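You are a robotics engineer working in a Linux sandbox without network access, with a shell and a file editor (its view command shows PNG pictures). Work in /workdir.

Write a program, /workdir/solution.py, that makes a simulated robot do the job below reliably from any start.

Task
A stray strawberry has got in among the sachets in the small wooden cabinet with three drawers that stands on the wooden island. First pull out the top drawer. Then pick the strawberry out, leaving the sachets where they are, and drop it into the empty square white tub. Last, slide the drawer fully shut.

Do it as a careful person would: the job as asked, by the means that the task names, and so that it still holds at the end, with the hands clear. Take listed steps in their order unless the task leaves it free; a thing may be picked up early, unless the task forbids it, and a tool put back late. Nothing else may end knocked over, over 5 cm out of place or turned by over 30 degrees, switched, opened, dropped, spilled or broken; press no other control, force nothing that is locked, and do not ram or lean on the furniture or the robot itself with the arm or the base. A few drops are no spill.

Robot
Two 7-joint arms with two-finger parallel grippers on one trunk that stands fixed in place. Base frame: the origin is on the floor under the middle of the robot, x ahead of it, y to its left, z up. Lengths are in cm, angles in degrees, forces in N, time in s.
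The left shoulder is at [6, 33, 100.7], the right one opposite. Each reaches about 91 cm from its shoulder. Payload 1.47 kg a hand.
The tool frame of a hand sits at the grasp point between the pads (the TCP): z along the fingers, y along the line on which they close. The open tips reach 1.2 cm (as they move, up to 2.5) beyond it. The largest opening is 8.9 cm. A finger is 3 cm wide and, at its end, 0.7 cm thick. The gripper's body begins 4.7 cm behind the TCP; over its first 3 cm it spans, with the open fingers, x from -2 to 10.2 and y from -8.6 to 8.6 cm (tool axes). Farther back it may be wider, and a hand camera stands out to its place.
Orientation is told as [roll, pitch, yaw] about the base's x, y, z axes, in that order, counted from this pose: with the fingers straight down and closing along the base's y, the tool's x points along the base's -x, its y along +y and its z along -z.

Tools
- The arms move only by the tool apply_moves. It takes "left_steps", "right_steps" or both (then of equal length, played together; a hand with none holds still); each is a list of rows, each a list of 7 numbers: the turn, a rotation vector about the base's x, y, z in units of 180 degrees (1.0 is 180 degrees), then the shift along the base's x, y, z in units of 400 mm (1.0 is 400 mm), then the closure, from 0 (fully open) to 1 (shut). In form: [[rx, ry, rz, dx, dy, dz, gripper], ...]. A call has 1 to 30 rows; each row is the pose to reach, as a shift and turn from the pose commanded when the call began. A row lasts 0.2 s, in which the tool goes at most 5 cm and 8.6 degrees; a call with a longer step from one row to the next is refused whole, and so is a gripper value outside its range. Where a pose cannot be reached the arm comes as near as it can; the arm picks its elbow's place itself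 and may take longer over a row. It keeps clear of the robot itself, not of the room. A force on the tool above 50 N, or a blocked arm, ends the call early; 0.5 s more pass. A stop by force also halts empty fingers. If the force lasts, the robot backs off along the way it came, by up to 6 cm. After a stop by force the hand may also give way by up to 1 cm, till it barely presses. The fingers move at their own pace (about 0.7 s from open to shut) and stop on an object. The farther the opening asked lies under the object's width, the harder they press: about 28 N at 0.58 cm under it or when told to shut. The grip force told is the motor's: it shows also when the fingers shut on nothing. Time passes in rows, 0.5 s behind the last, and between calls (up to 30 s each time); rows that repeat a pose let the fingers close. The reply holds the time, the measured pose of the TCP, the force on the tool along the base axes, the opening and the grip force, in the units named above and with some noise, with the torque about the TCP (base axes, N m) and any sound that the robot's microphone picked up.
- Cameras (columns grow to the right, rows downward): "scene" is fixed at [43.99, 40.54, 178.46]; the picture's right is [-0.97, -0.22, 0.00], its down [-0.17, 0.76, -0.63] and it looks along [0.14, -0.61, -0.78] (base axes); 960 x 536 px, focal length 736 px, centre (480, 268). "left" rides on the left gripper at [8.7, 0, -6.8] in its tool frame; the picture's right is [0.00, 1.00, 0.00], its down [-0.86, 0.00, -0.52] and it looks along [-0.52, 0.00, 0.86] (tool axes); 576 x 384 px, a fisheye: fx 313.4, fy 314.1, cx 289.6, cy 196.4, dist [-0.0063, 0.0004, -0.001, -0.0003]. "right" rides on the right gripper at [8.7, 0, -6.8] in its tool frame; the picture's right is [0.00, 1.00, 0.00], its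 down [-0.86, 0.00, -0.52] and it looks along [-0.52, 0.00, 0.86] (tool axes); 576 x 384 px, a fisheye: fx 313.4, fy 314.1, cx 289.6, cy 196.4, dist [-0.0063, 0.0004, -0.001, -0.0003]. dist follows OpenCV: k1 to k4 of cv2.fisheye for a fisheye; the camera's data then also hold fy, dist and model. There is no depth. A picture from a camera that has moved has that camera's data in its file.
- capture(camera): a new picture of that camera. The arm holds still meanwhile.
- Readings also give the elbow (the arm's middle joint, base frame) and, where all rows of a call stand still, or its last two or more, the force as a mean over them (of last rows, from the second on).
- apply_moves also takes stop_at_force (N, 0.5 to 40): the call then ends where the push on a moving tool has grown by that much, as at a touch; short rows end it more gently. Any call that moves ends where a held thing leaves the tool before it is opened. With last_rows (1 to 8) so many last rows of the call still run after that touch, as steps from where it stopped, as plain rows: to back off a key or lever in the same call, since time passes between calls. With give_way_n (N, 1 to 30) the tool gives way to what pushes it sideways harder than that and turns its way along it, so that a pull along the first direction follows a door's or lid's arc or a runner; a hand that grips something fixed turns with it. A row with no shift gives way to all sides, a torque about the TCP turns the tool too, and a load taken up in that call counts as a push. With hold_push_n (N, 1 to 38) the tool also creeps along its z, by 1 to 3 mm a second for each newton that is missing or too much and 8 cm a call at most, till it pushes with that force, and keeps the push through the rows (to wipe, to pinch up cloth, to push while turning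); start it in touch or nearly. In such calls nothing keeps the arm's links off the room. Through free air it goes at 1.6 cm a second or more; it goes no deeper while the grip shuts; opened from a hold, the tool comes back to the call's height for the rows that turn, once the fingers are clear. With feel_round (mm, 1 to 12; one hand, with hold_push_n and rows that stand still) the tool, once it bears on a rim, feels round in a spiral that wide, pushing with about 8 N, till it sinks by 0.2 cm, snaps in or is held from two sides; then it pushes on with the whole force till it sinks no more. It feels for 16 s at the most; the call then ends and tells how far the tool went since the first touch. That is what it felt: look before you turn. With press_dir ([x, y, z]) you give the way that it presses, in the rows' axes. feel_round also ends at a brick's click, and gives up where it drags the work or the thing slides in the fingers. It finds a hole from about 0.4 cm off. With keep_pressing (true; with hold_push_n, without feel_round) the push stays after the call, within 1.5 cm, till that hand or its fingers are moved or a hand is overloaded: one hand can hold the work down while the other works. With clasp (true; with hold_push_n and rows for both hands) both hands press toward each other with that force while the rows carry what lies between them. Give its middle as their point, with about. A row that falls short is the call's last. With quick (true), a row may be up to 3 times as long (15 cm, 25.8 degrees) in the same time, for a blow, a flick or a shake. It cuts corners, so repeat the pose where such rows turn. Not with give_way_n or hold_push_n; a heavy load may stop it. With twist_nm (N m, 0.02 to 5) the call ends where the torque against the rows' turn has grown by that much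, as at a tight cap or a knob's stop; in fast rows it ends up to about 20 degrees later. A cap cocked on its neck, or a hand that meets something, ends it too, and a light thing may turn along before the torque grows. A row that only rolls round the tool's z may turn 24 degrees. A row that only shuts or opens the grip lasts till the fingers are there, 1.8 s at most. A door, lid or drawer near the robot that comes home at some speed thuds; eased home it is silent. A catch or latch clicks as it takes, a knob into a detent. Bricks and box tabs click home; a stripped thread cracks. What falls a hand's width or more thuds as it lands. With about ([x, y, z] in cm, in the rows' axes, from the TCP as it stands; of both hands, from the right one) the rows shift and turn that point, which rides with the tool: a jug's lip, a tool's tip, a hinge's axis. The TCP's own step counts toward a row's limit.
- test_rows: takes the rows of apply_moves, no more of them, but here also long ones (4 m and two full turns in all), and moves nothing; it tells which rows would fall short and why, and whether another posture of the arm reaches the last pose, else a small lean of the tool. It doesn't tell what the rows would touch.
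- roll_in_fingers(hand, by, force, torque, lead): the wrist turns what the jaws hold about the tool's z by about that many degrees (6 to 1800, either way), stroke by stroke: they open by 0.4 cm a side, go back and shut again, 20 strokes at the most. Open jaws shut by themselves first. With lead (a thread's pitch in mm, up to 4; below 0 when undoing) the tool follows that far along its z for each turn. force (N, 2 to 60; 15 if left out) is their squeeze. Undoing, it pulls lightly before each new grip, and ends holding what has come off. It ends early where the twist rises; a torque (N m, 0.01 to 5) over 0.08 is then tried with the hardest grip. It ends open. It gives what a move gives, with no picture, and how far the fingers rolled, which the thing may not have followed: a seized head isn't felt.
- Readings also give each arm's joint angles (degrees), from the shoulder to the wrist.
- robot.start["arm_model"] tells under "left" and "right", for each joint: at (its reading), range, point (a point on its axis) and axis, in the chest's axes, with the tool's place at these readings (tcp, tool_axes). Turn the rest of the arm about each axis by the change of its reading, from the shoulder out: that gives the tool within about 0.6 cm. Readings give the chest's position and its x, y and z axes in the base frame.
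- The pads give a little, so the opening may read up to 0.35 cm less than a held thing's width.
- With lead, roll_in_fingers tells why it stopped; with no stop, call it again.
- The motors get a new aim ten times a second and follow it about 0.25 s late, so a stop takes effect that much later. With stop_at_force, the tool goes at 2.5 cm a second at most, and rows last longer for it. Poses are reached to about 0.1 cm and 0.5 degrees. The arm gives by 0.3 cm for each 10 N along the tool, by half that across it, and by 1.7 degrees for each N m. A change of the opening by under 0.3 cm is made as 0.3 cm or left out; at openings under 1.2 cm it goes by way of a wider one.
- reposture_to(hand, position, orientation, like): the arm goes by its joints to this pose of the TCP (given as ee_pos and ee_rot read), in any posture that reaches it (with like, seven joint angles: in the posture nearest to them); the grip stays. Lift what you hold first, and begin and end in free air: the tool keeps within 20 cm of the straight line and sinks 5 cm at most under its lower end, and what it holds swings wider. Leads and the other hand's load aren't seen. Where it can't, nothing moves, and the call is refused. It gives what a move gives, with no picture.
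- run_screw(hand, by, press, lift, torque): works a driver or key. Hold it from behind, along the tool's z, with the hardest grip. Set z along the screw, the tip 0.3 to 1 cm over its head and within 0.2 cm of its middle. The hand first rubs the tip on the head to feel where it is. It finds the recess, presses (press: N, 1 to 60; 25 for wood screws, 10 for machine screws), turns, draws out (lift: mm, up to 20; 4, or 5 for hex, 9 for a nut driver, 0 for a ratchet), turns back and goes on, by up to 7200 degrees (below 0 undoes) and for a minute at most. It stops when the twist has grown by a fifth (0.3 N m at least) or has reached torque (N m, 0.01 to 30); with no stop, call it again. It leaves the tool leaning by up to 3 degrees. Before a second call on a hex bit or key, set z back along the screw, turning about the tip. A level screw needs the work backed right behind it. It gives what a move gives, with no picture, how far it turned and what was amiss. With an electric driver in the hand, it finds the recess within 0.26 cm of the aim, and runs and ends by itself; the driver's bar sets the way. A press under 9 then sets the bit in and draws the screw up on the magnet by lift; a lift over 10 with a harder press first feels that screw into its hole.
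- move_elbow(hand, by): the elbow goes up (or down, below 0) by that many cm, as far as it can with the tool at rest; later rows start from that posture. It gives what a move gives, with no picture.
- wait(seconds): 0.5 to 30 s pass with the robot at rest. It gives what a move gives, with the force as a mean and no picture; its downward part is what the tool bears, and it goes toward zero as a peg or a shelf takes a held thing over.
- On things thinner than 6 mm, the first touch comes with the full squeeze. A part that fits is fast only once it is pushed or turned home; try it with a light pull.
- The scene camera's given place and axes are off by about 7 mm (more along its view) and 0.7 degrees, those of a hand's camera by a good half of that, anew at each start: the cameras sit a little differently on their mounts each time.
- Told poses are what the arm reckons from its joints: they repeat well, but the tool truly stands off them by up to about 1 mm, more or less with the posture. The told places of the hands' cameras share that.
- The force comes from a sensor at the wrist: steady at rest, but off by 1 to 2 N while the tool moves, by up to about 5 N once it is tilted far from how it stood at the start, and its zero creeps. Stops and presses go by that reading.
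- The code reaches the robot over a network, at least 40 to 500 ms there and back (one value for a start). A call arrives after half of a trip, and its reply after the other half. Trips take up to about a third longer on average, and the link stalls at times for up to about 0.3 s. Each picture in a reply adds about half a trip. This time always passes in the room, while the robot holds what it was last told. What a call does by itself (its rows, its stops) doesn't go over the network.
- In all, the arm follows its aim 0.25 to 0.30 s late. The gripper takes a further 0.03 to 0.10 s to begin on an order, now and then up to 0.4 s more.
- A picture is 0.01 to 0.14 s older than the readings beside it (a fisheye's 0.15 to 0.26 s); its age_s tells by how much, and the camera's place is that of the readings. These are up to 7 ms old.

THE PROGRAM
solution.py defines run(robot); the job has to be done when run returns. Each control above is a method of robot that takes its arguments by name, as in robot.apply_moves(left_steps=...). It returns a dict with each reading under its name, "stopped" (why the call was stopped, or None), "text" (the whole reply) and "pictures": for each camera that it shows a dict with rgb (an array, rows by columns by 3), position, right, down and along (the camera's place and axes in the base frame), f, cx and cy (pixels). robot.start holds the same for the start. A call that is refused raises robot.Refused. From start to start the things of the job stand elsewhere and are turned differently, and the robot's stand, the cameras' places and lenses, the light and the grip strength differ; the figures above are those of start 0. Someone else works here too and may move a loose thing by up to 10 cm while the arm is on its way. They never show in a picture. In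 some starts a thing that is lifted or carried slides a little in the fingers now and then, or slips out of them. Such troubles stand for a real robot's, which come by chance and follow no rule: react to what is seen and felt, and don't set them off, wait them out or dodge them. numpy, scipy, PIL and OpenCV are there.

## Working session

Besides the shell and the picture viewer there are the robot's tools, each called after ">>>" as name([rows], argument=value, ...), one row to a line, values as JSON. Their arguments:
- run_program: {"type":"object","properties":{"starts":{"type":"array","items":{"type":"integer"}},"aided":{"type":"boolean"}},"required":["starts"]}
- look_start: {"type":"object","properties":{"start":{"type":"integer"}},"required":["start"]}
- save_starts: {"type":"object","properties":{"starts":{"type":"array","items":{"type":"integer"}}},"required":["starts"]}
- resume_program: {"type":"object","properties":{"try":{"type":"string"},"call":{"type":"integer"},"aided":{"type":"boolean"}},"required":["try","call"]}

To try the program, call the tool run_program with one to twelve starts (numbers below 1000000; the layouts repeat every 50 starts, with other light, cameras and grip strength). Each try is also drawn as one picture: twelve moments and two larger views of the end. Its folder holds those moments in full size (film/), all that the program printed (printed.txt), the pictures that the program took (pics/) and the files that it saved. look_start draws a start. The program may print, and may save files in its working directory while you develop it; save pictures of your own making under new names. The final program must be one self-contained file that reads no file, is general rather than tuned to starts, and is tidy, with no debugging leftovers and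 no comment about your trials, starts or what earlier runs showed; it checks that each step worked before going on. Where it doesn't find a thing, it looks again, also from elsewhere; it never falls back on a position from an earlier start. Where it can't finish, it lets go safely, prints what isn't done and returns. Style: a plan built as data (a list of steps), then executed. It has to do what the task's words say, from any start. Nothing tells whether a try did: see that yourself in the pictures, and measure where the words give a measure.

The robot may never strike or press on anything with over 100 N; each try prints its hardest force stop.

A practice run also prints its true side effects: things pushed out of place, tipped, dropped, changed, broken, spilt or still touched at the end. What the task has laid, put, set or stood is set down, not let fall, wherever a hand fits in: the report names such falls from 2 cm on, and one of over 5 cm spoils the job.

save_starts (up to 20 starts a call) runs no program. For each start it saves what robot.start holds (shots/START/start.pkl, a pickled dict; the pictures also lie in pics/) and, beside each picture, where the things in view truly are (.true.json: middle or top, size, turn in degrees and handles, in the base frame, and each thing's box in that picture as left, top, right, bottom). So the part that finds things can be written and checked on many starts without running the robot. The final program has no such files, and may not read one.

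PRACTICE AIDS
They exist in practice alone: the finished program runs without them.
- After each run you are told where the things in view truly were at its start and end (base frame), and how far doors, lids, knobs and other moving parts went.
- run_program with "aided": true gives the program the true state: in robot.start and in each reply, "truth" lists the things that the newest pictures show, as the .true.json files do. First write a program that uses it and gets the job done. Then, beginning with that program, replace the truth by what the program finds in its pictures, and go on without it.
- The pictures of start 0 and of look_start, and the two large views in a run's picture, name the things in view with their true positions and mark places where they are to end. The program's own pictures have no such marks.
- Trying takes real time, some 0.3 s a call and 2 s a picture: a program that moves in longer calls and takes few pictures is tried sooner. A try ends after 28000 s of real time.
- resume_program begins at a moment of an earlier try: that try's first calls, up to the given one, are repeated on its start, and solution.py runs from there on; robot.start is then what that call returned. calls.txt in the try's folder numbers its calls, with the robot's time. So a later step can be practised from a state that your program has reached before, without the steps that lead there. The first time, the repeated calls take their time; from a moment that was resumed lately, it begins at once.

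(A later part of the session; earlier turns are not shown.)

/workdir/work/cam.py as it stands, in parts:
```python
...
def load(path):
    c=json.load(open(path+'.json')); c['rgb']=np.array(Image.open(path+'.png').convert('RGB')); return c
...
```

```bash
cd /workdir/runs; grep -v "spot island.*fill [0-9.]*  $" 016_start5/printed.txt | cut -c1-215 | head -48
```

```text
Step: find the cabinet and the tub
[0]   see #0 scene cabinet found (183, 0.95) [85.29  3.75  6.52 -0.01 -0.08] handle err [ 0.05 -1.04 -0.01] travel true 0.0 berry [89.8, 5.3, 112.4]
[0]   see #0 scene tub found (54, 1.0) [59.4  41.19 52.94  0.01  0.  ] err [-0.2  -0.81]
[0] arms [np.float64(3.0), np.float64(8.3)]
[10] move right [ 24.  -41.  128.7   0.    0.    0.1] -> [-0.01 -0.04 -0.02  0.1   0.    0.  ] [  55.  -46.  -23.   88.  -23.  134. -158.] F [-0.1  0.1 -0.1] grip 8.89 0.0 None []
Step: pull out the top drawer
[10] test_rows [[61.7, 1.0, 123.5, 69.5, 7.9, 186.5]] left hand would fall short: row 28 (row 28: the arm is stretched; short by 0.9 cm and 218.0 degrees; another posture of the arm reaches the last pose)
[10] test_rows [[53.7, 0.1, 123.5, 69.5, 7.9, 186.5], [61.7, 1.0, 123.5, 69.5, 7.9, 186.5]] left hand would fall short: row 25 (row 25: the arm is stretched; short by 0.8 cm and 193.0 degrees; another posture of the
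[10] test_rows [[64.5, 1.4, 120.7, 69.5, 7.9, 186.5]] left hand would fall short: row 28 (row 28: the arm is stretched; short by 0.9 cm and 218.0 degrees; another posture of the arm reaches the last pose)
[10] test_rows [[56.6, 0.5, 120.7, 69.5, 7.9, 186.5], [64.5, 1.4, 120.7, 69.5, 7.9, 186.5]] left hand would fall short: row 25 (row 25: the arm is stretched; short by 0.8 cm and 192.0 degrees; another posture of the
[15] move left [ 62.1   8.2 123.5  68.1 -16.3 166.5] -> [-17.25   3.93   0.94 -33.96   8.06 -83.16] [ 28. -28.   3. 112. -10.  63. -63.] F [ 0.1 -1.4 -1. ] grip 8.89 0.0 None []
[20] move left [ 62.1   8.2 123.5  68.1 -16.3 166.5] -> [ 0.03  0.   -0.03 -0.14 -0.14 -0.03] [-20. -11.  38. 117. -36.   2.  44.] F [ 0.5 -2.8 -2. ] grip 8.89 0.1 None []
[20]   see #3 left cabinet True (210, 0.57) [85.77  4.09  6.51 -0.01 -0.07] handle err [ 0.52 -0.71 -0.01] travel true 0.0 berry [89.8, 5.3, 112.4]
[20] grip 4.0 -> 3.99 0.1 F [ 0.3 -2.7 -1.9]
[20] approach [ 80.6   3.5 114.2  79.5   9.1  96.5] spare 7.7 clear 0.71
[26] move left [ 73.8   2.7 115.4  79.5   9.1  96.5] -> [ 0.02 -0.02 -0.04 -0.09 -0.08 -0.36] [  -7.   29.   52.   89. -114.   53.   14.] F [-0.1 -2.7 -2.5] grip 3.99 0.1 None []
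[26]   see #4 left cabinet True (136, 0.72) [85.63  4.4   6.89  0.15 -0.12] handle err [ 0.43 -0.42  0.15] travel true 0.0 berry [89.8, 5.3, 112.4]
[30] move left [ 80.5   3.8 114.4  79.5   9.1  96.5] -> [-0.01  0.07 -0.04  0.12 -0.16 -0.02] [  -3.   41.   48.   74. -117.   50.    8.] F [-0.1 -2.6 -2.5] grip 3.99 0.0 None []
[30] grip 0.0 -> 0.77 27.9 F [ 0.5 -2.8 -5.8]
[37] move left [ 68.6   2.4 114.2  79.3   8.9  96.5] -> [0.11 0.06 0.02 0.19 0.14 0.18] [ -10.   20.   53.  101. -111.   53.   20.] F [  3.8  -2.5 -13.9] grip 0.77 28.1 None []
[37] grip 4.0 -> 3.99 0.2 F [ 0.2 -2.9 -2.3]
[42] move left [ 61.9   1.7 115.5  79.5   9.   96.7] -> [-0.02 -0.08 -0.01 -0.08 -0.15 -0.1 ] [ -14.    6.   58.  111. -102.   52.   23.] F [ 0.  -2.6 -2.5] grip 3.99 0.1 None []
[42]   see #5 left cabinet False (137, 0.4) [85.63  4.4   6.89  0.15 11.84] handle err [ 0.65 -0.35  0.15] travel true 2.25 berry [77.6, 3.8, 112.4]
[42]   see #5 left cabinet ('find', True) (149, 0.66) [75.7   3.11  6.73  0.15 11.84] handle err [-9.28 -1.6   0.15] travel true 2.25 berry [77.6, 3.8, 112.4]
Step: pick the strawberry out
[45] move left [ 53.9   0.7 115.4  79.4   8.9  96.6] -> [ 0.02  0.08 -0.02  0.29  0.08  0.44] [-12. -11.  56. 121. -90.  47.  25.] F [-0.1 -3.1 -2.7] grip 3.99 0.0 None []
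[50] move left [ 62.    4.3 128.3  34.1  -8.  166.7] -> [-0.02 -0.09  0.02  0.05 -0.2  -0.16] [  0.  17.  42.  61. -26.  74.  24.] F [ 0.1 -1.8 -1.4] grip 3.99 0.0 None []
[50]   see #7 left cabinet  (69, 0.23) [75.7   3.11  6.73  0.15 11.84] handle err [-9.28 -1.6   0.15] travel true 2.25 berry [77.6, 3.8, 112.4]
[50]   spot drawer [ 77.94   4.05 112.6 ] size 0.92 round 0.74 fill 0.72 hidden likely
[52] move left [ 57.6   1.  121.   59.6   7.  186.7] -> [-0.02 -0.02  0.02  0.01 -0.09  0.14] [  1.  -2.  41. 102. -58.  50.  77.] F [-0.1 -2.4 -1.7] grip 3.99 0.0 None []
[52]   see #8 left cabinet  (86, 0.34) [75.7   3.11  6.73  0.15 11.84] handle err [-9.28 -1.6   0.15] travel true 2.25 berry [77.6, 3.8, 112.4]
[54] move left [ 56.1  12.9 121.   59.6   6.9 186.9] -> [ 0.03  0.1  -0.05 -0.1  -0.03  0.04] [ -2. -21.  26. 121. -41.  31.  61.] F [-0.2 -2.4 -1.9] grip 3.99 0.0 None []
[58] move left [ 51.8  40.4 106.1  34.5   5.6 189.2] -> [-0.02 -0.05  0.02 -0.1  -0.04 -0.18] [  9. -28. -17. 141. -16.  32.  11.] F [ 0.2 -1.3 -0.9] grip 3.99 0.0 None []
[58]   see #9 left cabinet  (20, 0.45) [75.7   3.11  6.73  0.15 11.84] handle err [-9.28 -1.6   0.15] travel true 2.25 berry [77.6, 3.8, 112.4]
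[60] move left [ 45.2  39.3 106.   54.3   8.8 189.2] -> [-0.01 -0.01  0.01 -0.03  0.19 -0.15] [ -4. -49. -10. 167. -26.   7.  19.] F [-0.1 -2.1 -1.7] grip 3.99 0.1 None []
[60]   see #10 left cabinet  (47, 0.98) [75.43  3.38  6.05  0.17 11.85] handle err [-9.57 -1.13  0.17] travel true 2.25 berry [77.6, 3.8, 112.4]
[64] move left [ 39.2  14.6 115.2  43.8 -24.2 151. ] -> [-0.01  0.01  0.05  0.21 -0.03  0.26] [ 37. -55.  -6. 152. -12.  33.   9.] F [ 0.2 -2.  -1.1] grip 3.99 0.1 None []
[64]   see #11 left cabinet  (77, 0.65) [75.76  3.39  5.93  0.14 11.85] handle err [-9.26 -1.1   0.14] travel true 2.25 berry [77.6, 3.8, 112.4]
[66] move left [ 36.   31.6 115.2  49.9  -2.3 177.4] -> [ 0.02  0.01 -0.03 -0.21 -0.27  0.02] [ 17. -75.  -8. 157. -19.  49.  15.] F [-0.2 -2.3 -1.6] grip 3.99 0.1 None []
[66]   see #12 left cabinet  (84, 0.6) [75.73  3.39  5.99  0.15 11.86] handle err [-9.29 -1.11  0.15] travel true 2.25 berry [77.6, 3.8, 112.4]
[69] move left [ 53.9  32.9 115.2  50.   -0.1 179.9] -> [ 0.03 -0.01 -0.04 -0.1  -0.12 -0.39] [ 17. -33. -16. 139. -21.  24.  15.] F [ 0.3 -2.1 -1.6] grip 3.99 0.0 None []
[69]   see #13 left cabinet  (73, 0.77) [75.67  3.42  6.03  0.14 11.84] handle err [-9.33 -1.09  0.14] travel true 2.25 berry [77.6, 3.8, 112.4]
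[72] move left [ 35.   47.4 115.2  44.7  22.3 206.5] -> [-0.02  0.05  0.01 -0.09 -0.04  0.26] [ -5. -70. -13. 155. -29.  47.  22.] F [ 0.1 -1.7 -1. ] grip 3.99 0.1 None []
[72]   see #14 left cabinet  (28, 0.82) [75.68  3.42  6.04  0.14 11.84] handle err [-9.33 -1.09  0.14] travel true 2.25 berry [77.6, 3.8, 112.4]
Trouble: the strawberry is nowhere to be seen
[72] grip 4.6 -> 4.58 0.0 F [ 0.1 -1.8 -1.8]
Step: pick the strawberry out
[72]   see #15 scene cabinet  (161, 0.72) [75.59  3.36  6.14  0.14 12.33] handle err [-9.89 -1.24  0.14] travel true 2.25 berry [77.6, 3.8, 112.4]
```

View /workdir/runs/016_start5/film.png

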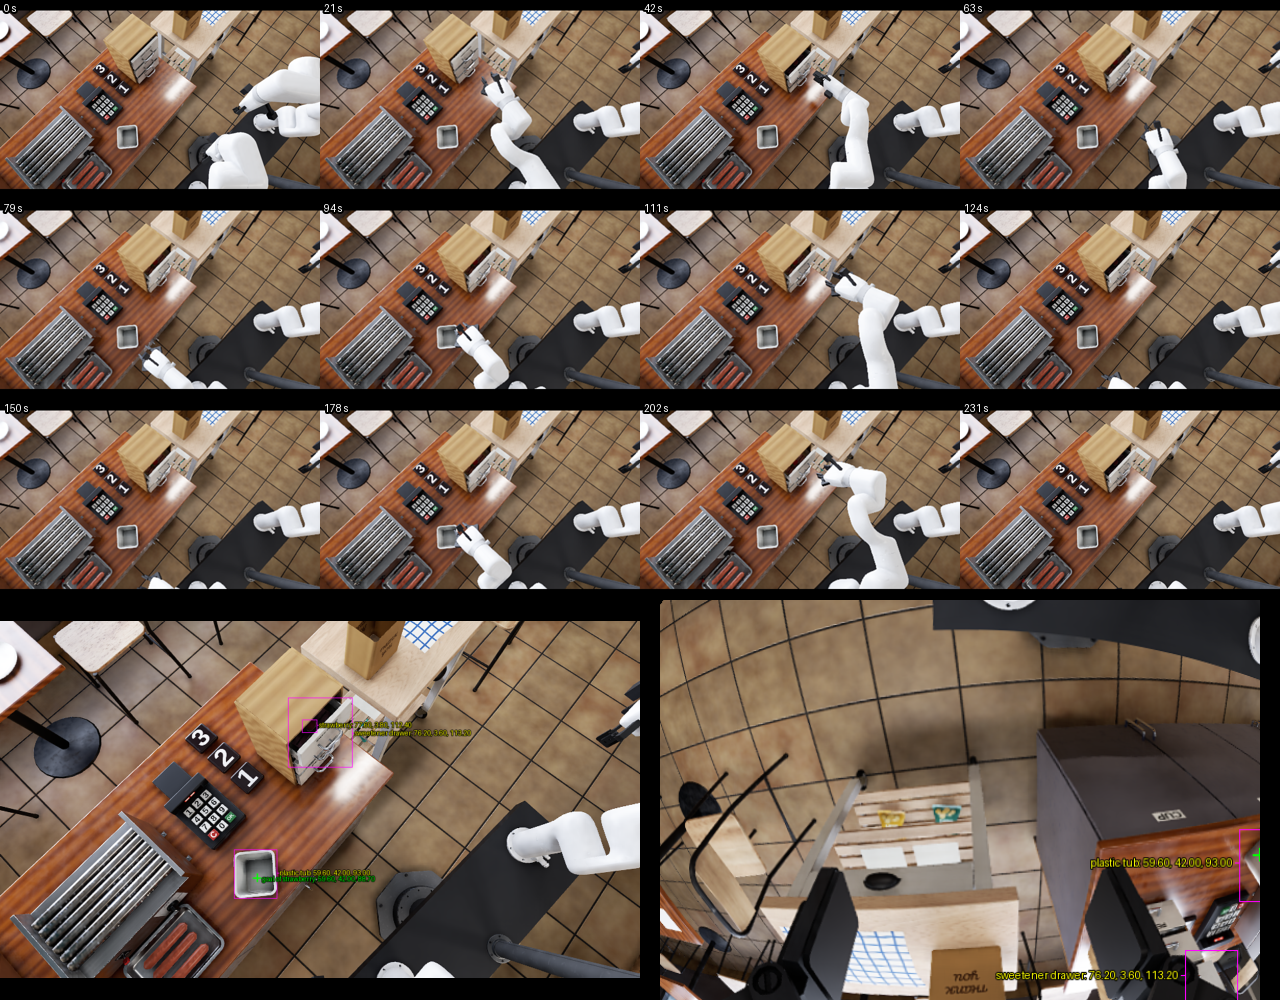

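```bash
cd /workdir/runs; cut -c1-250 016_start11/printed.txt | head -9; echo; grep -v "spot island.*fill [0-9.]*  $" 016_start6/printed.txt | grep -vE "test_rows|arms|approach" | cut -c1-205 | sed -n 4,52p
```

```text
Step: find the cabinet and the tub
[0]   see #0 scene cabinet found (184, 0.97) [ 62.57 -64.08 -39.32  -0.01  -0.09] handle err [-0.9   0.18 -0.01] travel true 0.0 berry [67.0, -67.2, 112.4]
[0]   see #0 scene tub found (54, 1.0) [ 42.36 -47.76 -56.49   0.01   0.  ] err [-1.14  0.24]
[0] arms [np.float64(30.9), np.float64(-9.5)]
[11] move left [ 24.   41.  128.7   0.    0.    0. ] -> [ 0.03  0.   -0.04  0.    0.    0.  ] [  56.  -46.  -23.   88.  -23.  134. -156.] F [ 0.3  0.3 -0.1] grip 8.88 0.0 None []
Step: pull out the top drawer
[11] test_rows [[44.1, -49.0, 123.5, 54.2, -44.4, -219.3]] right hand would fall short: row 14, 15, 16, 17, 18, 19, 20, 21, 22, 23, 24 (row 14: joint 1, 7 at its end (1 is at the shoulder); short by 0.8 cm and 5.0 degrees; another posture of the arm 
[11] test_rows [[22.8, -51.6, 132.1, 0.0, 0.0, 0.0], [44.1, -49.0, 123.5, 54.2, -44.4, -219.3]] right hand would fall short: row 15, 16, 17, 18, 19, 20, 21, 22, 23, 24 (row 15: joint 1, 7 at its end (1 is at the shoulder); short by 0.6 cm and 6.0 deg
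[11] test_rows [[46.3, -50.8, 120.7, 54.2, -44.4, -219.3]] right hand would fall short: row 14, 15, 16, 17, 18, 19, 20, 21, 22, 23 (row 14: joint 1, 7 at its end (1 is at the shoulder); short by 1.5 cm and 10.0 degrees; another posture of the arm rea

[10] move left [ 24.   41.  128.7   0.    0.    0. ] -> [ 0.01  0.04  0.01  0.   -0.1   0.  ] [  53.  -46.  -23.   88.  -22.  133. -159.] F [ 0.  -0.5  0.1] grip 8.87 0.0 None []
Step: pull out the top drawer
[14] move right [  67.4   -6.1  123.5   70.     1.8 -178.5] -> [-18.91  -3.07   3.99 -34.98  -1.19  89.02] [ 27. -15.   9.  94. -18.  72. -53.] F [-1.2  0.2  0.3] grip 8.87 0.1 None []
[19] move right [  67.4   -6.1  123.5   70.     1.8 -178.5] -> [ 0.04 -0.   -0.08  0.2  -0.1  -0.09] [ 12.   4.  15.  98. -70.  26.  76.] F [-1.2 -0.1 -1.4] grip 8.87 0.0 None []
[19]   see #3 right cabinet False (229, 0.48) [91.14 -5.49  1.49 -0.02 -0.07] handle err [ 0.56  1.5  -0.02] travel true 0.0 berry [95.1, -7.0, 112.4]
[19]   see #3 right cabinet ('find', True) (183, 0.95) [91.08 -5.48  1.49 -0.02 -0.08] handle err [ 0.51  1.51 -0.02] travel true 0.0 berry [95.1, -7.0, 112.4]
[19] grip 4.0 -> 4.03 0.0 F [-1.2 -0.4 -1.3]
[27] move right [ 79.   -5.8 115.4  80.    2.1 -88.5] -> [-0.01  0.    0.    0.2  -0.11 -0.09] [  16.   27.    8.   80. -108.   23.   19.] F [-1.6 -0.4 -1.9] grip 4.03 0.1 None []
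[27]   see #5 right cabinet True (135, 0.63) [90.74 -5.72  1.45 -0.02 -0.08] handle err [ 0.17  1.27 -0.02] travel true 0.0 berry [95.1, -7.0, 112.4]
[32] move right [ 85.6  -5.8 114.2  80.    2.1 -88.5] -> [ 0.09  0.02 -0.07 -0.3  -0.01  0.1 ] [ 14.  43.  10.  59. -98.  20.   5.] F [-1.6 -0.7 -1.9] grip 4.03 0.1 None []
[32] grip 0.0 -> 0.81 26.1 F [-2.  -0.9 -2. ]
[37] move right [ 73.6  -6.1 114.2  79.7   2.1 -88.5] -> [0.02 0.05 0.01 0.2  0.14 0.1 ] [  18.   17.    7.   94. -114.   26.   28.] F [ 1.9  2.  -1.7] grip 0.81 25.8 None []
[37] grip 4.0 -> 4.03 0.1 F [-1.5 -0.7 -1.7]
[42] move right [ 66.7  -6.3 115.4  79.9   2.2 -88.4] -> [-0.06 -0.06 -0.02  0.    0.    0.  ] [  19.    4.    9.  108. -113.   28.   30.] F [-1.3 -0.5 -1.7] grip 4.03 0.2 None []
[42]   see #6 right cabinet True (137, 0.96) [90.94 -6.22  2.11 -0.02 11.98] handle err [ 0.32  0.47 -0.02] travel true 12.0 berry [83.1, -7.2, 112.4]
Step: pick the strawberry out
[47] move right [  71.9   -6.9  124.4   55.     2.  -177.9] -> [-0.04  0.08  0.03 -0.2   0.01 -0.06] [ 16.  15.  12.  77. -36.  41.  42.] F [-1.3 -0.6 -0.6] grip 4.03 0.1 None []
[47]   see #7 right cabinet  (88, 0.91) [90.69 -6.99  1.32 -0.05 11.95] handle err [ 0.09 -0.07 -0.05] travel true 12.0 berry [83.1, -7.2, 112.4]
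[47]   spot drawer [ 83.1   -7.19 112.4 ] size 1.03 round 0.78 fill 0.96  likely
[47] drag 12.5 False
[47] grip 4.0 -> 4.03 0.0 F [-1.4 -0.6 -0.8]
[53] move right [ 66.6  -7.5 115.4  80.    1.8 -88.7] -> [0.   0.04 0.04 0.1  0.2  0.35] [  19.    3.    8.  110. -114.   27.   31.] F [-1.5 -0.4 -2. ] grip 4.03 0.0 None []
[53]   see #8 right cabinet True (122, 0.94) [90.67 -6.99  1.34 -0.05 11.95] handle err [ 0.07 -0.08 -0.05] travel true 12.0 berry [83.1, -7.2, 112.4]
[58] move right [ 73.5  -7.4 114.2  80.    1.8 -88.7] -> [-0.02 -0.07 -0.03 -0.3   0.15 -0.09] [  17.   16.    7.   96. -115.   24.   30.] F [-1.8 -0.8 -1.9] grip 4.03 0.1 None []
[58] grip 0.0 -> 0.78 25.7 F [-1.5 -0.8 -0.3]
[64] move right [ 60.9  -7.8 114.2  79.8   1.9 -88.6] -> [ 0.32 -0.22 -0.27 -0.29 -0.31 -0.12] [  20.   -6.    9.  121. -114.   30.   34.] F [ 4.  -0.9 -2. ] grip 0.78 26.5 None []
[64] grip 4.0 -> 4.0 0.0 F [-1.4 -0.8 -2.1]
[68] move right [ 54.4  -8.1 115.2  79.5   1.6 -88.7] -> [-0.4   0.24  0.17  0.5   0.23 -0.15] [  22.  -19.   12.  132. -106.   32.   30.] F [-1.6 -0.7 -1.8] grip 4.0 0.1 None []
[68]   see #9 right cabinet True (122, 1.0) [78.83 -7.48  1.4  -0.06 11.91] handle err [ 0.07 -0.08 -0.06] travel true 12.0 berry [71.4, -7.7, 112.4]
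[73] move right [  64.8   -7.8  128.1   35.     0.9 -178.6] -> [ 0.08 -0.01  0.04  0.09  0.58  0.09] [ 27.  18.   2.  55. -16.  75.  27.] F [-0.8 -0.4 -0.3] grip 4.0 0.0 None []
[73]   see #10 right cabinet  (72, 0.96) [78.96 -7.38  1.29 -0.09 11.95] handle err [ 0.16  0.05 -0.09] travel true 12.0 berry [71.4, -7.7, 112.4]
[73]   spot drawer [ 71.54  -7.61 112.36] size 1.03 round 0.80 fill 0.96  likely
[73] grip 4.6 -> 4.59 0.0 F [-0.9 -0.4 -0.4]
[77] move right [  71.6   -7.6  122.9   42.5    1.  -178.7] -> [ 0.07 -0.04 -0.07 -0.09 -0.47 -0.08] [ 26.  21.   0.  64. -20.  57.  30.] F [-1.2 -0.4 -0.3] grip 4.59 0.1 None []
[77]   see #11 right cabinet  (56, 0.82) [78.98 -7.39  1.27 -0.09 11.95] handle err [ 0.18  0.05 -0.09] travel true 12.0 berry [71.4, -7.7, 112.4]
[77]   spot drawer [ 71.6   -7.66 112.36] size 1.03 round 0.80 fill 0.95  likely
[83] move right [  71.6   -7.7  114.4   22.5    0.5 -178.7] -> [-0.08  0.03  0.08  0.2   0.17 -0.05] [ 23.  38.   3.  42. -10.  80.  23.] F [-0.7 -0.2 -0.3] grip 4.59 0.1 None []
[83]   see #12 right cabinet  (19, 0.84) [79.06 -7.35  1.26 -0.14 11.94] handle err [ 0.27  0.09 -0.14] travel true 12.0 berry [71.4, -7.7, 112.4]
[83]   spot drawer [ 71.56  -7.53 112.31] size 1.00 round 0.81 fill 0.93  likely
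[83] width 3.33 yaw -88 cab yaw 1
[83] grip 2.8 -> 3.07 6.1 F [-0.4 -0.4 -0.1]
[87] move right [  71.6   -7.6  122.9   42.5    1.  -178.7] -> [ 0.02 -0.01 -0.08 -0.2   0.04 -0.05] [ 26.  21.   0.  64. -19.  56.  30.] F [-1.3 -0.5 -1.3] grip 3.07 6.4 None []
Step: drop the strawberry into the tub
[87]   see #13 scene tub True (54, 1.0) [ 68.71  27.04 -73.17   0.02   0.  ] err [-0.09  1.04]
[92] move right [  71.3    4.4  122.8   36.1   34.6 -136.2] -> [-0.04 -0.05  0.01  0.02 -0.02 -0.37] [ 14.  28.  20.  62.   5.  44. -18.] F [-0.4 -0.3 -0.3] grip 3.07 5.9 None []
[95] move right [  63.6   22.   112.1   36.1   34.6 -136.2] -> [ 0.07  0.05  0.05 -0.08 -0.06  0.36] [ 36.  35.  11.  68. -11.  28.   5.] F [-0.8 -0.5 -0.1] grip 3.07 6.2 None []
[96] move right [  63.6   22.   107.1   36.1   34.6 -136.2] -> [ 0.01 -0.05 -0.04 -0.16  0.03  0.4 ] [ 36.  35.  10.  75. -12.  20.   7.] F [-0.6 -0.8 -0.2] grip 3.07 6.3 None []
[96]   see #14 right tub True (27, 0.56) [ 68.65  26.93 -73.17  -0.     0.  ] err [-0.15  0.93]
[102] move right [  68.    26.3  100.    36.1   34.6 -136.2] -> [-0.03  0.04  0.01  0.24  0.18 -0.37] [ 39.  55.   8.  53. -12.  22.   6.] F [-0.8 -0.4  0.3] grip 3.07 6.3 None []
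```

```bash
cd /workdir/work; cat kin.py; python3 - <<'E'
import pickle,numpy as np
np.set_printoptions(suppress=True,linewidth=200,precision=2)
d=pickle.load(open('/workdir/shots/0/start.pkl','rb'))
for side in ('left','right'):
    for k,v in d['arm_model'][side].items(): print(side,k,np.array(v).tolist())
for s in range(30):
    d=pickle.load(open(f'/workdir/shots/{s}/start.pkl','rb'))
    print(s,np.round(d['left_joint angles']).astype(int).tolist(),np.round(d['right_joint angles']).astype(int).tolist(),np.round(d['right_ee_pos']).tolist())
E
```

```text
import numpy as np
from scipy.spatial.transform import Rotation as Rot
def rod(a,t):
    K=np.array([[0,-a[2],a[1]],[a[2],0,-a[0]],[-a[1],a[0],0]]); return np.eye(3)+np.sin(t)*K+(1-np.cos(t))*K@K
class Arm:
    def __init__(s,start,side):
        m=start['arm_model'][side]; C=np.array(start['chest axes']).T; c=np.array(start['chest position'])
        s.at=np.array(m['at']); s.lim=np.array(m['range']); s.pt=np.array(m['point'])@C.T+c
        s.ax=np.array(m['axis'])@C.T; s.ax/=np.linalg.norm(s.ax,axis=1)[:,None]
        s.tcp=C@m['tcp']+c; s.R=C@np.array(m['tool_axes']).T
    def fk(s,q):
        R=np.eye(3); t=np.zeros(3); P=[];A=[]
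        for i in range(7):
            P.append(R@s.pt[i]+t); A.append(R@s.ax[i])
            Ri=rod(s.ax[i],np.radians(q[i]-s.at[i])); t=t+R@(s.pt[i]-Ri@s.pt[i]); R=R@Ri
        return R@s.tcp+t,R@s.R,np.array(P),np.array(A)
    def ik(s,p,R,q,it=60):
        q=np.array(q,float)
        for _ in range(it):
            p1,R1,P,A=s.fk(q)
            e=np.r_[p-p1,20*Rot.from_matrix(R@R1.T).as_rotvec()]
            if np.linalg.norm(e)<0.02: break
            J=np.vstack([np.cross(A,p1-P).T,20*A.T])
            dq=np.degrees(J.T@np.linalg.solve(J@J.T+0.5*np.eye(6),e)); dq*=min(1,10/np.abs(dq).max())
            q=np.clip(q+dq,s.lim[:,0]+1,s.lim[:,1]-1)
        return q,np.linalg.norm(e)
left at [41.44, -14.97, 0.24, 77.46, 0.08, 117.48, -138.25]
left range [[-175.0, 175.0], [-116.0, 118.0], [-175.0, 175.0], [-3.0, 181.0], [-175.0, 175.0], [-95.0, 178.0], [-175.0, 175.0]]
left point [[6.0, 33.0, 0.0], [6.0, 33.0, 0.0], [0.33, 38.01, 28.31], [4.11, 34.63, 29.66], [24.12, 16.8, 52.35], [24.12, 16.8, 52.35], [29.79, 11.74, 42.66]]
left axis [[0.0, 0.0, -1.0], [0.6618, 0.7497, 0.0], [0.1936, -0.1709, -0.9661], [0.6648, 0.747, 0.0011], [-0.6622, 0.5901, -0.4618], [0.6653, 0.7466, -0.0001], [-0.0003, 0.0004, 1.0]]
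left slides [False, False, False, False, False, False, False]
left tcp [29.8, 11.73, 27.68]
left tool_axes [[-1.0, -0.0007, -0.0003], [-0.0007, 1.0, -0.0004], [0.0003, -0.0004, -1.0]]
right at [69.21, -17.98, -27.83, 83.89, -8.95, 111.9, -140.82]
right range [[-175.0, 175.0], [-116.0, 118.0], [-175.0, 175.0], [-3.0, 181.0], [-175.0, 175.0], [-95.0, 178.0], [-175.0, 175.0]]
right point [[6.0, -33.0, 0.0], [6.0, -33.0, 0.0], [2.79, -41.46, 27.87], [6.65, -38.2, 29.3], [29.83, -20.85, 49.17], [29.83, -20.85, 49.17], [35.72, -16.05, 39.47]]
right axis [[0.0, 0.0, 1.0], [-0.9349, 0.355, 0.0], [-0.1096, -0.2886, 0.9512], [-0.6691, 0.729, 0.1441], [0.7192, 0.5864, 0.3726], [-0.6319, 0.7751, -0.0002], [-0.0001, -0.0004, -1.0]]
right slides [False, False, False, False, False, False, False]
right tcp [35.72, -16.06, 24.49]
right tool_axes [[-1.0, -0.0001, 0.0001], [-0.0001, 1.0, -0.0004], [-0.0001, -0.0004, -1.0]]
0 [41, -15, 0, 78, 0, 118, -138] [69, -18, -28, 84, -9, 112, -141] [36.0, -16.0, 125.0]
1 [44, -12, -3, 68, -1, 124, -139] [70, -18, -28, 84, -9, 112, -141] [36.0, -16.0, 125.0]
2 [38, -17, 3, 86, 1, 111, -138] [52, -20, -8, 80, -3, 120, -137] [28.0, -15.0, 129.0]
3 [52, -13, -15, 81, -4, 111, -145] [40, -14, 4, 83, 1, 111, -136] [31.0, -8.0, 125.0]
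4 [40, -11, 5, 80, 1, 111, -135] [56, -25, -10, 81, -5, 123, -136] [26.0, -18.0, 130.0]
5 [50, -27, -7, 94, -3, 114, -138] [41, -12, 4, 81, 1, 111, -135] [31.0, -7.0, 125.0]
6 [42, -18, -2, 79, 0, 119, -140] [40, -11, 1, 67, 0, 124, -139] [30.0, -12.0, 131.0]
7 [38, -14, 4, 84, 1, 111, -137] [74, -30, -28, 91, -15, 116, -137] [33.0, -22.0, 125.0]
8 [59, -16, -21, 84, -6, 111, -144] [38, -14, 5, 83, 1, 111, -136] [31.0, -8.0, 125.0]
9 [45, -19, -3, 81, -1, 118, -139] [73, -19, -30, 84, -10, 112, -140] [36.0, -16.0, 125.0]
10 [40, -9, 6, 78, 1, 111, -134] [75, -33, -28, 92, -16, 117, -136] [32.0, -23.0, 125.0]
11 [55, 8, 0, 58, 0, 114, -125] [-63, -13, -6, 67, -2, 126, 110] [15.0, -61.0, 132.0]
12 [44, -15, 0, 84, 0, 111, -136] [42, -17, 0, 86, 0, 111, -137] [30.0, -10.0, 125.0]
13 [38, -17, 4, 85, 1, 111, -138] [76, -21, -31, 85, -12, 113, -139] [35.0, -17.0, 125.0]
14 [43, -10, 3, 80, 1, 111, -134] [53, -22, -10, 73, -5, 128, -138] [26.0, -19.0, 132.0]
15 [45, -11, 1, 80, 0, 111, -134] [73, -28, -28, 90, -14, 115, -138] [33.0, -21.0, 125.0]
16 [52, -12, -15, 80, -3, 111, -144] [76, -21, -31, 85, -12, 113, -139] [35.0, -17.0, 125.0]
17 [40, -17, 2, 86, 1, 111, -138] [54, -18, -10, 75, -4, 123, -137] [28.0, -16.0, 131.0]
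18 [35, -9, 7, 70, 1, 119, -137] [75, -27, -29, 89, -14, 114, -138] [34.0, -20.0, 125.0]
19 [37, -14, 4, 77, 1, 117, -138] [69, -22, -27, 86, -10, 113, -140] [35.0, -18.0, 125.0]
20 [49, -14, -14, 82, -3, 111, -146] [73, -19, -30, 84, -10, 112, -140] [35.0, -16.0, 125.0]
21 [52, 9, 5, 56, -1, 114, -124] [-71, -24, 0, 91, 0, 112, 109] [15.0, -61.0, 125.0]
22 [26, -7, 17, 71, 2, 116, -135] [51, -21, -8, 76, -4, 125, -139] [27.0, -18.0, 131.0]
23 [44, -9, 3, 78, 0, 111, -134] [49, -20, -7, 77, -3, 123, -139] [28.0, -16.0, 130.0]
24 [40, -13, 4, 82, 1, 111, -136] [76, -23, -31, 86, -13, 113, -138] [35.0, -18.0, 125.0]
25 [75, -18, -32, 83, -10, 112, -139] [53, -11, -16, 80, -3, 111, -144] [37.0, -13.0, 125.0]
26 [39, -12, -6, 81, -1, 111, -147] [48, -19, -5, 81, -2, 117, -138] [29.0, -14.0, 128.0]
27 [40, -15, 3, 84, 1, 111, -137] [69, -20, -27, 85, -10, 112, -141] [35.0, -17.0, 125.0]
28 [42, -9, 4, 78, 1, 111, -134] [52, -17, -8, 75, -3, 122, -138] [28.0, -15.0, 130.0]
29 [67, -19, -26, 85, -9, 112, -141] [70, -16, -29, 83, -8, 112, -141] [36.0, -15.0, 125.0]
```

```bash
cd /workdir/runs; grep -v "spot island.*fill [0-9.]*  $" 016_start6/printed.txt | grep -vE "test_rows|arms|approach" | cut -c1-175 | sed -n 53,75p; grep -E "Trouble|Step|width|grip [0-9.]* ->" 016_start6/printed.txt | sed -n 11,40p | cut -c1-150; echo; grep -v "spot island.*fill [0-9.]*  $" 016_start2/printed.txt | grep -vE "arms|approach" | cut -c1-190 | sed -n 5,37p
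```

```text
[102]   see #15 right tub False (20, 0.55) [ 68.65  26.93 -73.17  -0.     0.  ] err [-0.15  0.93]
[106] move right [  63.6   22.   107.1   36.1   34.6 -136.2] -> [-0.04  0.06  0.05  0.2  -0.35 -0.2 ] [ 37.  35.   9.  75. -12.  20.   8.] F [-0.8 -0.7 -0.4] grip 3.07 5.8 Non
[108] move right [  63.5   21.9  107.1   36.1   34.6 -136.3] -> [ 0.03  0.03 -0.05 -0.1  -0.04  0.38] [ 36.  35.  10.  76. -12.  20.   7.] F [-0.6 -0.6  0. ] grip 3.07 6.1 Non
[108]   see #16 right tub False (27, 0.52) [ 68.65  26.93 -73.17  -0.     0.  ] err [-0.15  0.93]
[108]   see #16 right tub ('find', True) (45, 1.0) [ 68.63  26.95 -73.19   0.     0.  ] err [-0.17  0.95]
[115] move right [  68.    26.2   99.9   36.1   34.6 -136.3] -> [-0.01 -0.06  0.04 -0.23  0.24  0.05] [ 39.  55.   9.  54. -12.  22.   5.] F [-0.8 -0.8 -0.1] grip 3.07 6.2 Non
[115]   see #18 right tub False (21, 0.43) [ 68.63  26.95 -73.19   0.     0.  ] err [-0.17  0.95]
[118] move right [  63.5   21.9  107.1   36.1   34.6 -136.3] -> [ 0.03  0.   -0.06  0.07 -0.07 -0.45] [ 37.  35.   9.  76. -11.  20.   7.] F [-0.9 -0.3  0. ] grip 3.07 6.4 Non
[120] move right [  63.5   21.9  107.1   36.1   34.6 -136.2] -> [-0.01 -0.01 -0.03 -0.16  0.03  0.41] [ 36.  35.  10.  76. -11.  20.   6.] F [-0.6 -0.5 -0.3] grip 3.07 6.5 Non
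[120]   see #19 right tub False (27, 0.37) [ 68.63  26.95 -73.19   0.     0.  ] err [-0.17  0.95]
[120]   see #19 right tub ('find', True) (45, 1.0) [ 68.63  26.95 -73.21   0.01   0.  ] err [-0.17  0.95]
[127] move right [  67.9   26.2   99.9   36.1   34.6 -136.2] -> [-0.06 -0.01  0.06  0.5  -0.09 -0.14] [ 40.  55.   8.  54. -12.  22.   7.] F [-0.8 -0.4 -0.2] grip 3.07 6.8 Non
[127]   see #21 right tub False (20, 0.45) [ 68.63  26.95 -73.21   0.01   0.  ] err [-0.17  0.95]
[130] move right [  63.5   21.9  107.1   36.1   34.6 -136.2] -> [-0.01  0.01  0.03 -0.29  0.16  0.03] [ 36.  35.  10.  76. -11.  20.   6.] F [-0.6 -0.4  0. ] grip 3.07 6.6 Non
[132] move right [  63.5   21.9  107.1   36.1   34.6 -136.2] -> [ 0.06 -0.06 -0.01 -0.29  0.16  0.03] [ 36.  35.  10.  76. -11.  20.   6.] F [-0.6 -0.6 -0.1] grip 3.07 6.4 Non
[132]   see #22 right tub True (27, 0.56) [ 68.62  26.94 -73.43  -0.01   0.  ] err [-0.18  0.94]
[138] move right [  67.9   26.2  100.    36.1   34.6 -136.2] -> [-0.03  0.03 -0.02  0.43 -0.16 -0.14] [ 40.  55.   7.  54. -12.  22.   7.] F [-0.8 -0.5  0.1] grip 3.07 6.4 Non
[138]   see #23 right tub False (21, 0.52) [ 68.62  26.94 -73.43  -0.01   0.  ] err [-0.18  0.94]
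[141] move right [  63.5   21.9  107.1   36.1   34.6 -136.2] -> [-0.    0.01 -0.02 -0.1  -0.19  0.26] [ 37.  35.   9.  75. -11.  20.   7.] F [-0.8 -0.3 -0.3] grip 3.07 6.4 Non
Trouble: the tub does not stay in one place
Step: drop the strawberry into the tub
[141]   see #24 scene tub True (45, 1.0) [ 68.62  26.93 -73.39  -0.     0.  ] err [-0.18  0.93]
[143] move right [  63.5   21.9  107.1   36.1   34.6 -136.2] -> [ 0.02  0.04 -0.03 -0.07 -0.07 -0.42] [ 37.  35.   9.  76. -11.  20.   7.] F [-0.7 -0.3 -0.4] grip 3.07 6.3 Non
[83] width 3.33 yaw -88 cab yaw 1
[83] grip 2.8 -> 3.07 6.1 F [-0.4 -0.4 -0.1]
Step: drop the strawberry into the tub
Trouble: the tub does not stay in one place
Step: drop the strawberry into the tub
Trouble: the tub does not stay in one place
Step: drop the strawberry into the tub
Trouble: the tub does not stay in one place
Step: drop the strawberry into the tub
Trouble: the tub does not stay in one place
Step: drop the strawberry into the tub
[287] grip 4.6 -> 4.56 0.0 F [-0.7 -0.1  0.2]
Step: slide the drawer shut
[291] grip 4.0 -> 3.97 0.1 F [-0.6 -0.5  0. ]
[302] grip 0.0 -> 0.78 26.3 F [-0.1 -0.2  0.6]
[318] grip 4.0 -> 4.0 0.1 F [-1.5  0.1 -2. ]
Step: draw the hands clear

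Step: pull out the top drawer
[10] test_rows [[51.0, -8.9, 123.5, 70.0, -0.4, -180.4]] right hand would fall short: row 29 (row 29: joint 7 at its end (1 is at the shoulder); short by 0.5 cm and 135.0 degrees; another po
[10] test_rows [[43.4, -8.8, 126.2, 0.0, 0.0, 0.0], [51.0, -8.9, 123.5, 70.0, -0.4, -180.4]] right hand would fall short: row 28 (row 28: joint 7 at its end (1 is at the shoulder); short by 
[10] test_rows [[53.8, -8.9, 120.7, 70.0, -0.4, -180.4]] right hand would fall short: row 28 (row 28: joint 7 at its end (1 is at the shoulder); short by 0.4 cm and 134.0 degrees; another po
[10] test_rows [[46.3, -8.8, 123.4, 0.0, 0.0, 0.0], [53.8, -8.9, 120.7, 70.0, -0.4, -180.4]] right hand would fall short: row 28 (row 28: joint 7 at its end (1 is at the shoulder); short by 
[15] move right [  52.2  -16.   123.5   65.9   23.5 -160.4] -> [-11.96   0.43   2.79 -32.79 -11.68  80.29] [ 31. -37.  -0. 115.  -7.  68. -69.] F [-0.2 -0.4 -0.4] grip 8.87 0.0 None []
[20] move right [  52.2  -16.   123.5   65.9   23.5 -160.4] -> [-0.01 -0.05 -0.06 -0.34  0.36  0.26] [ 16. -33.   6. 141.  13.   2. -10.] F [-0.1 -0.4 -0.6] grip 8.87 0.0 None []
[20]   see #3 right cabinet True (201, 0.89) [75.14 -8.99 -0.06 -0.03 -0.09] handle err [ 0.18 -0.28 -0.03] travel true 0.0 berry [79.5, -8.7, 112.4]
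[20] grip 4.0 -> 4.05 0.0 F [-0.1 -0.4 -0.6]
[26] move right [ 63.1  -9.  115.4  80.   -0.1 -90.1] -> [-0.05  0.08  0.03  0.1   0.3  -0.09] [-70. -46.  78. 128. -16. -17. -29.] F [-0.3 -0.2 -0.5] grip 4.05 0.0 None []
[26]   see #4 right cabinet True (118, 0.95) [75.14 -8.6   0.25  0.04 -0.08] handle err [0.16 0.08 0.04] travel true 0.0 berry [79.5, -8.7, 112.4]
[31] move right [ 70.   -8.6 114.3  80.   -0.1 -90.1] -> [ 0.01 -0.01 -0.02  0.1   0.18  0.33] [-88. -47.  91. 115. -17. -18. -28.] F [-0.4 -0.3 -0.7] grip 4.05 0.0 None []
[31] grip 0.0 -> 0.76 27.4 F [-0.6 -0.3 -0.7]
[37] move right [ 57.9  -8.7 114.2  80.1  -0.  -89.8] -> [ 0.14  0.02  0.01 -0.    0.14  0.1 ] [-58. -51.  71. 138. -16. -17. -28.] F [ 3.9  0.6 -0.7] grip 0.76 27.8 None []
[37] grip 4.0 -> 4.01 0.1 F [-0.1 -0.3 -0.6]
[41] move right [ 51.1  -8.7 115.4  80.1   0.1 -89.7] -> [-0.   -0.01  0.01  0.   -0.14 -0.1 ] [-39. -55.  60. 147. -16. -10. -29.] F [-0.1 -0.2 -0.7] grip 4.01 0.0 None []
[41]   see #5 right cabinet True (119, 0.89) [75.19 -8.61  0.08  0.05 11.91] handle err [0.13 0.17 0.05] travel true 11.94 berry [67.6, -8.7, 112.4]
Step: pick the strawberry out
[47] move right [  61.2   -8.6  128.2   35.     0.1 -179.9] -> [-0.02  0.05 -0.03 -0.1   0.1  -0.12] [-96. -21. 104.  67.  13.  73.  16.] F [-0.1 -0.3 -0.2] grip 4.01 0.0 None []
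[47]   see #6 right cabinet  (75, 0.97) [74.97 -8.63  0.25  0.07 11.89] handle err [-0.06  0.1   0.07] travel true 11.94 berry [67.6, -8.7, 112.4]
[47]   spot drawer [ 67.45  -8.77 112.52] size 1.05 round 0.82 fill 0.97  likely
[47] grip 4.6 -> 4.6 0.2 F [-0.2 -0.3 -0.3]
[51] move right [  67.6   -8.8  123.    40.     0.2 -179.8] -> [ 0.01 -0.    0.02 -0.1  -0.03 -0.05] [-102.  -27.  107.   74.   18.   58.   12.] F [-0.4 -0.2 -0.2] grip 4.6 0.1 None []
[51]   see #7 right cabinet  (56, 0.96) [74.99 -8.63  0.25  0.07 11.87] handle err [-0.03  0.1   0.07] travel true 11.94 berry [67.6, -8.7, 112.4]
[51]   spot drawer [ 67.45  -8.78 112.52] size 1.05 round 0.80 fill 0.97  likely
[57] move right [  67.6   -8.8  114.5   20.     0.1 -179.8] -> [-0.02 -0.01  0.05  0.2  -0.29  0.  ] [-123.  -37.  119.   58.   29.   80.    8.] F [-0.2 -0.2 -0.2] grip 4.6 0.1 None []
[57]   see #8 right cabinet  (23, 1.0) [75.09 -8.61  0.28  0.03 11.87] handle err [0.07 0.11 0.03] travel true 11.94 berry [67.6, -8.7, 112.4]
[57]   spot drawer [ 67.65  -8.75 112.48] size 1.00 round 0.82 fill 0.95  likely
[57] width 3.29 yaw -91 cab yaw 0
[57] grip 2.79 -> 3.08 7.3 F [-0.1 -0.1 -0.1]
[63] move right [  67.6   -8.8  123.    40.     0.2 -179.8] -> [ 0.    0.06 -0.03 -0.    0.33  0.  ] [-102.  -26.  108.   74.   18.   57.   12.] F [-0.1 -0.1 -0.7] grip 3.08 7.4 None []
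Step: drop the strawberry into the tub
[63]   see #9 scene tub True (18, 0.94) [ 65.89   0.3  -83.1    0.01   0.  ] err [-0.01  0.1 ]
```

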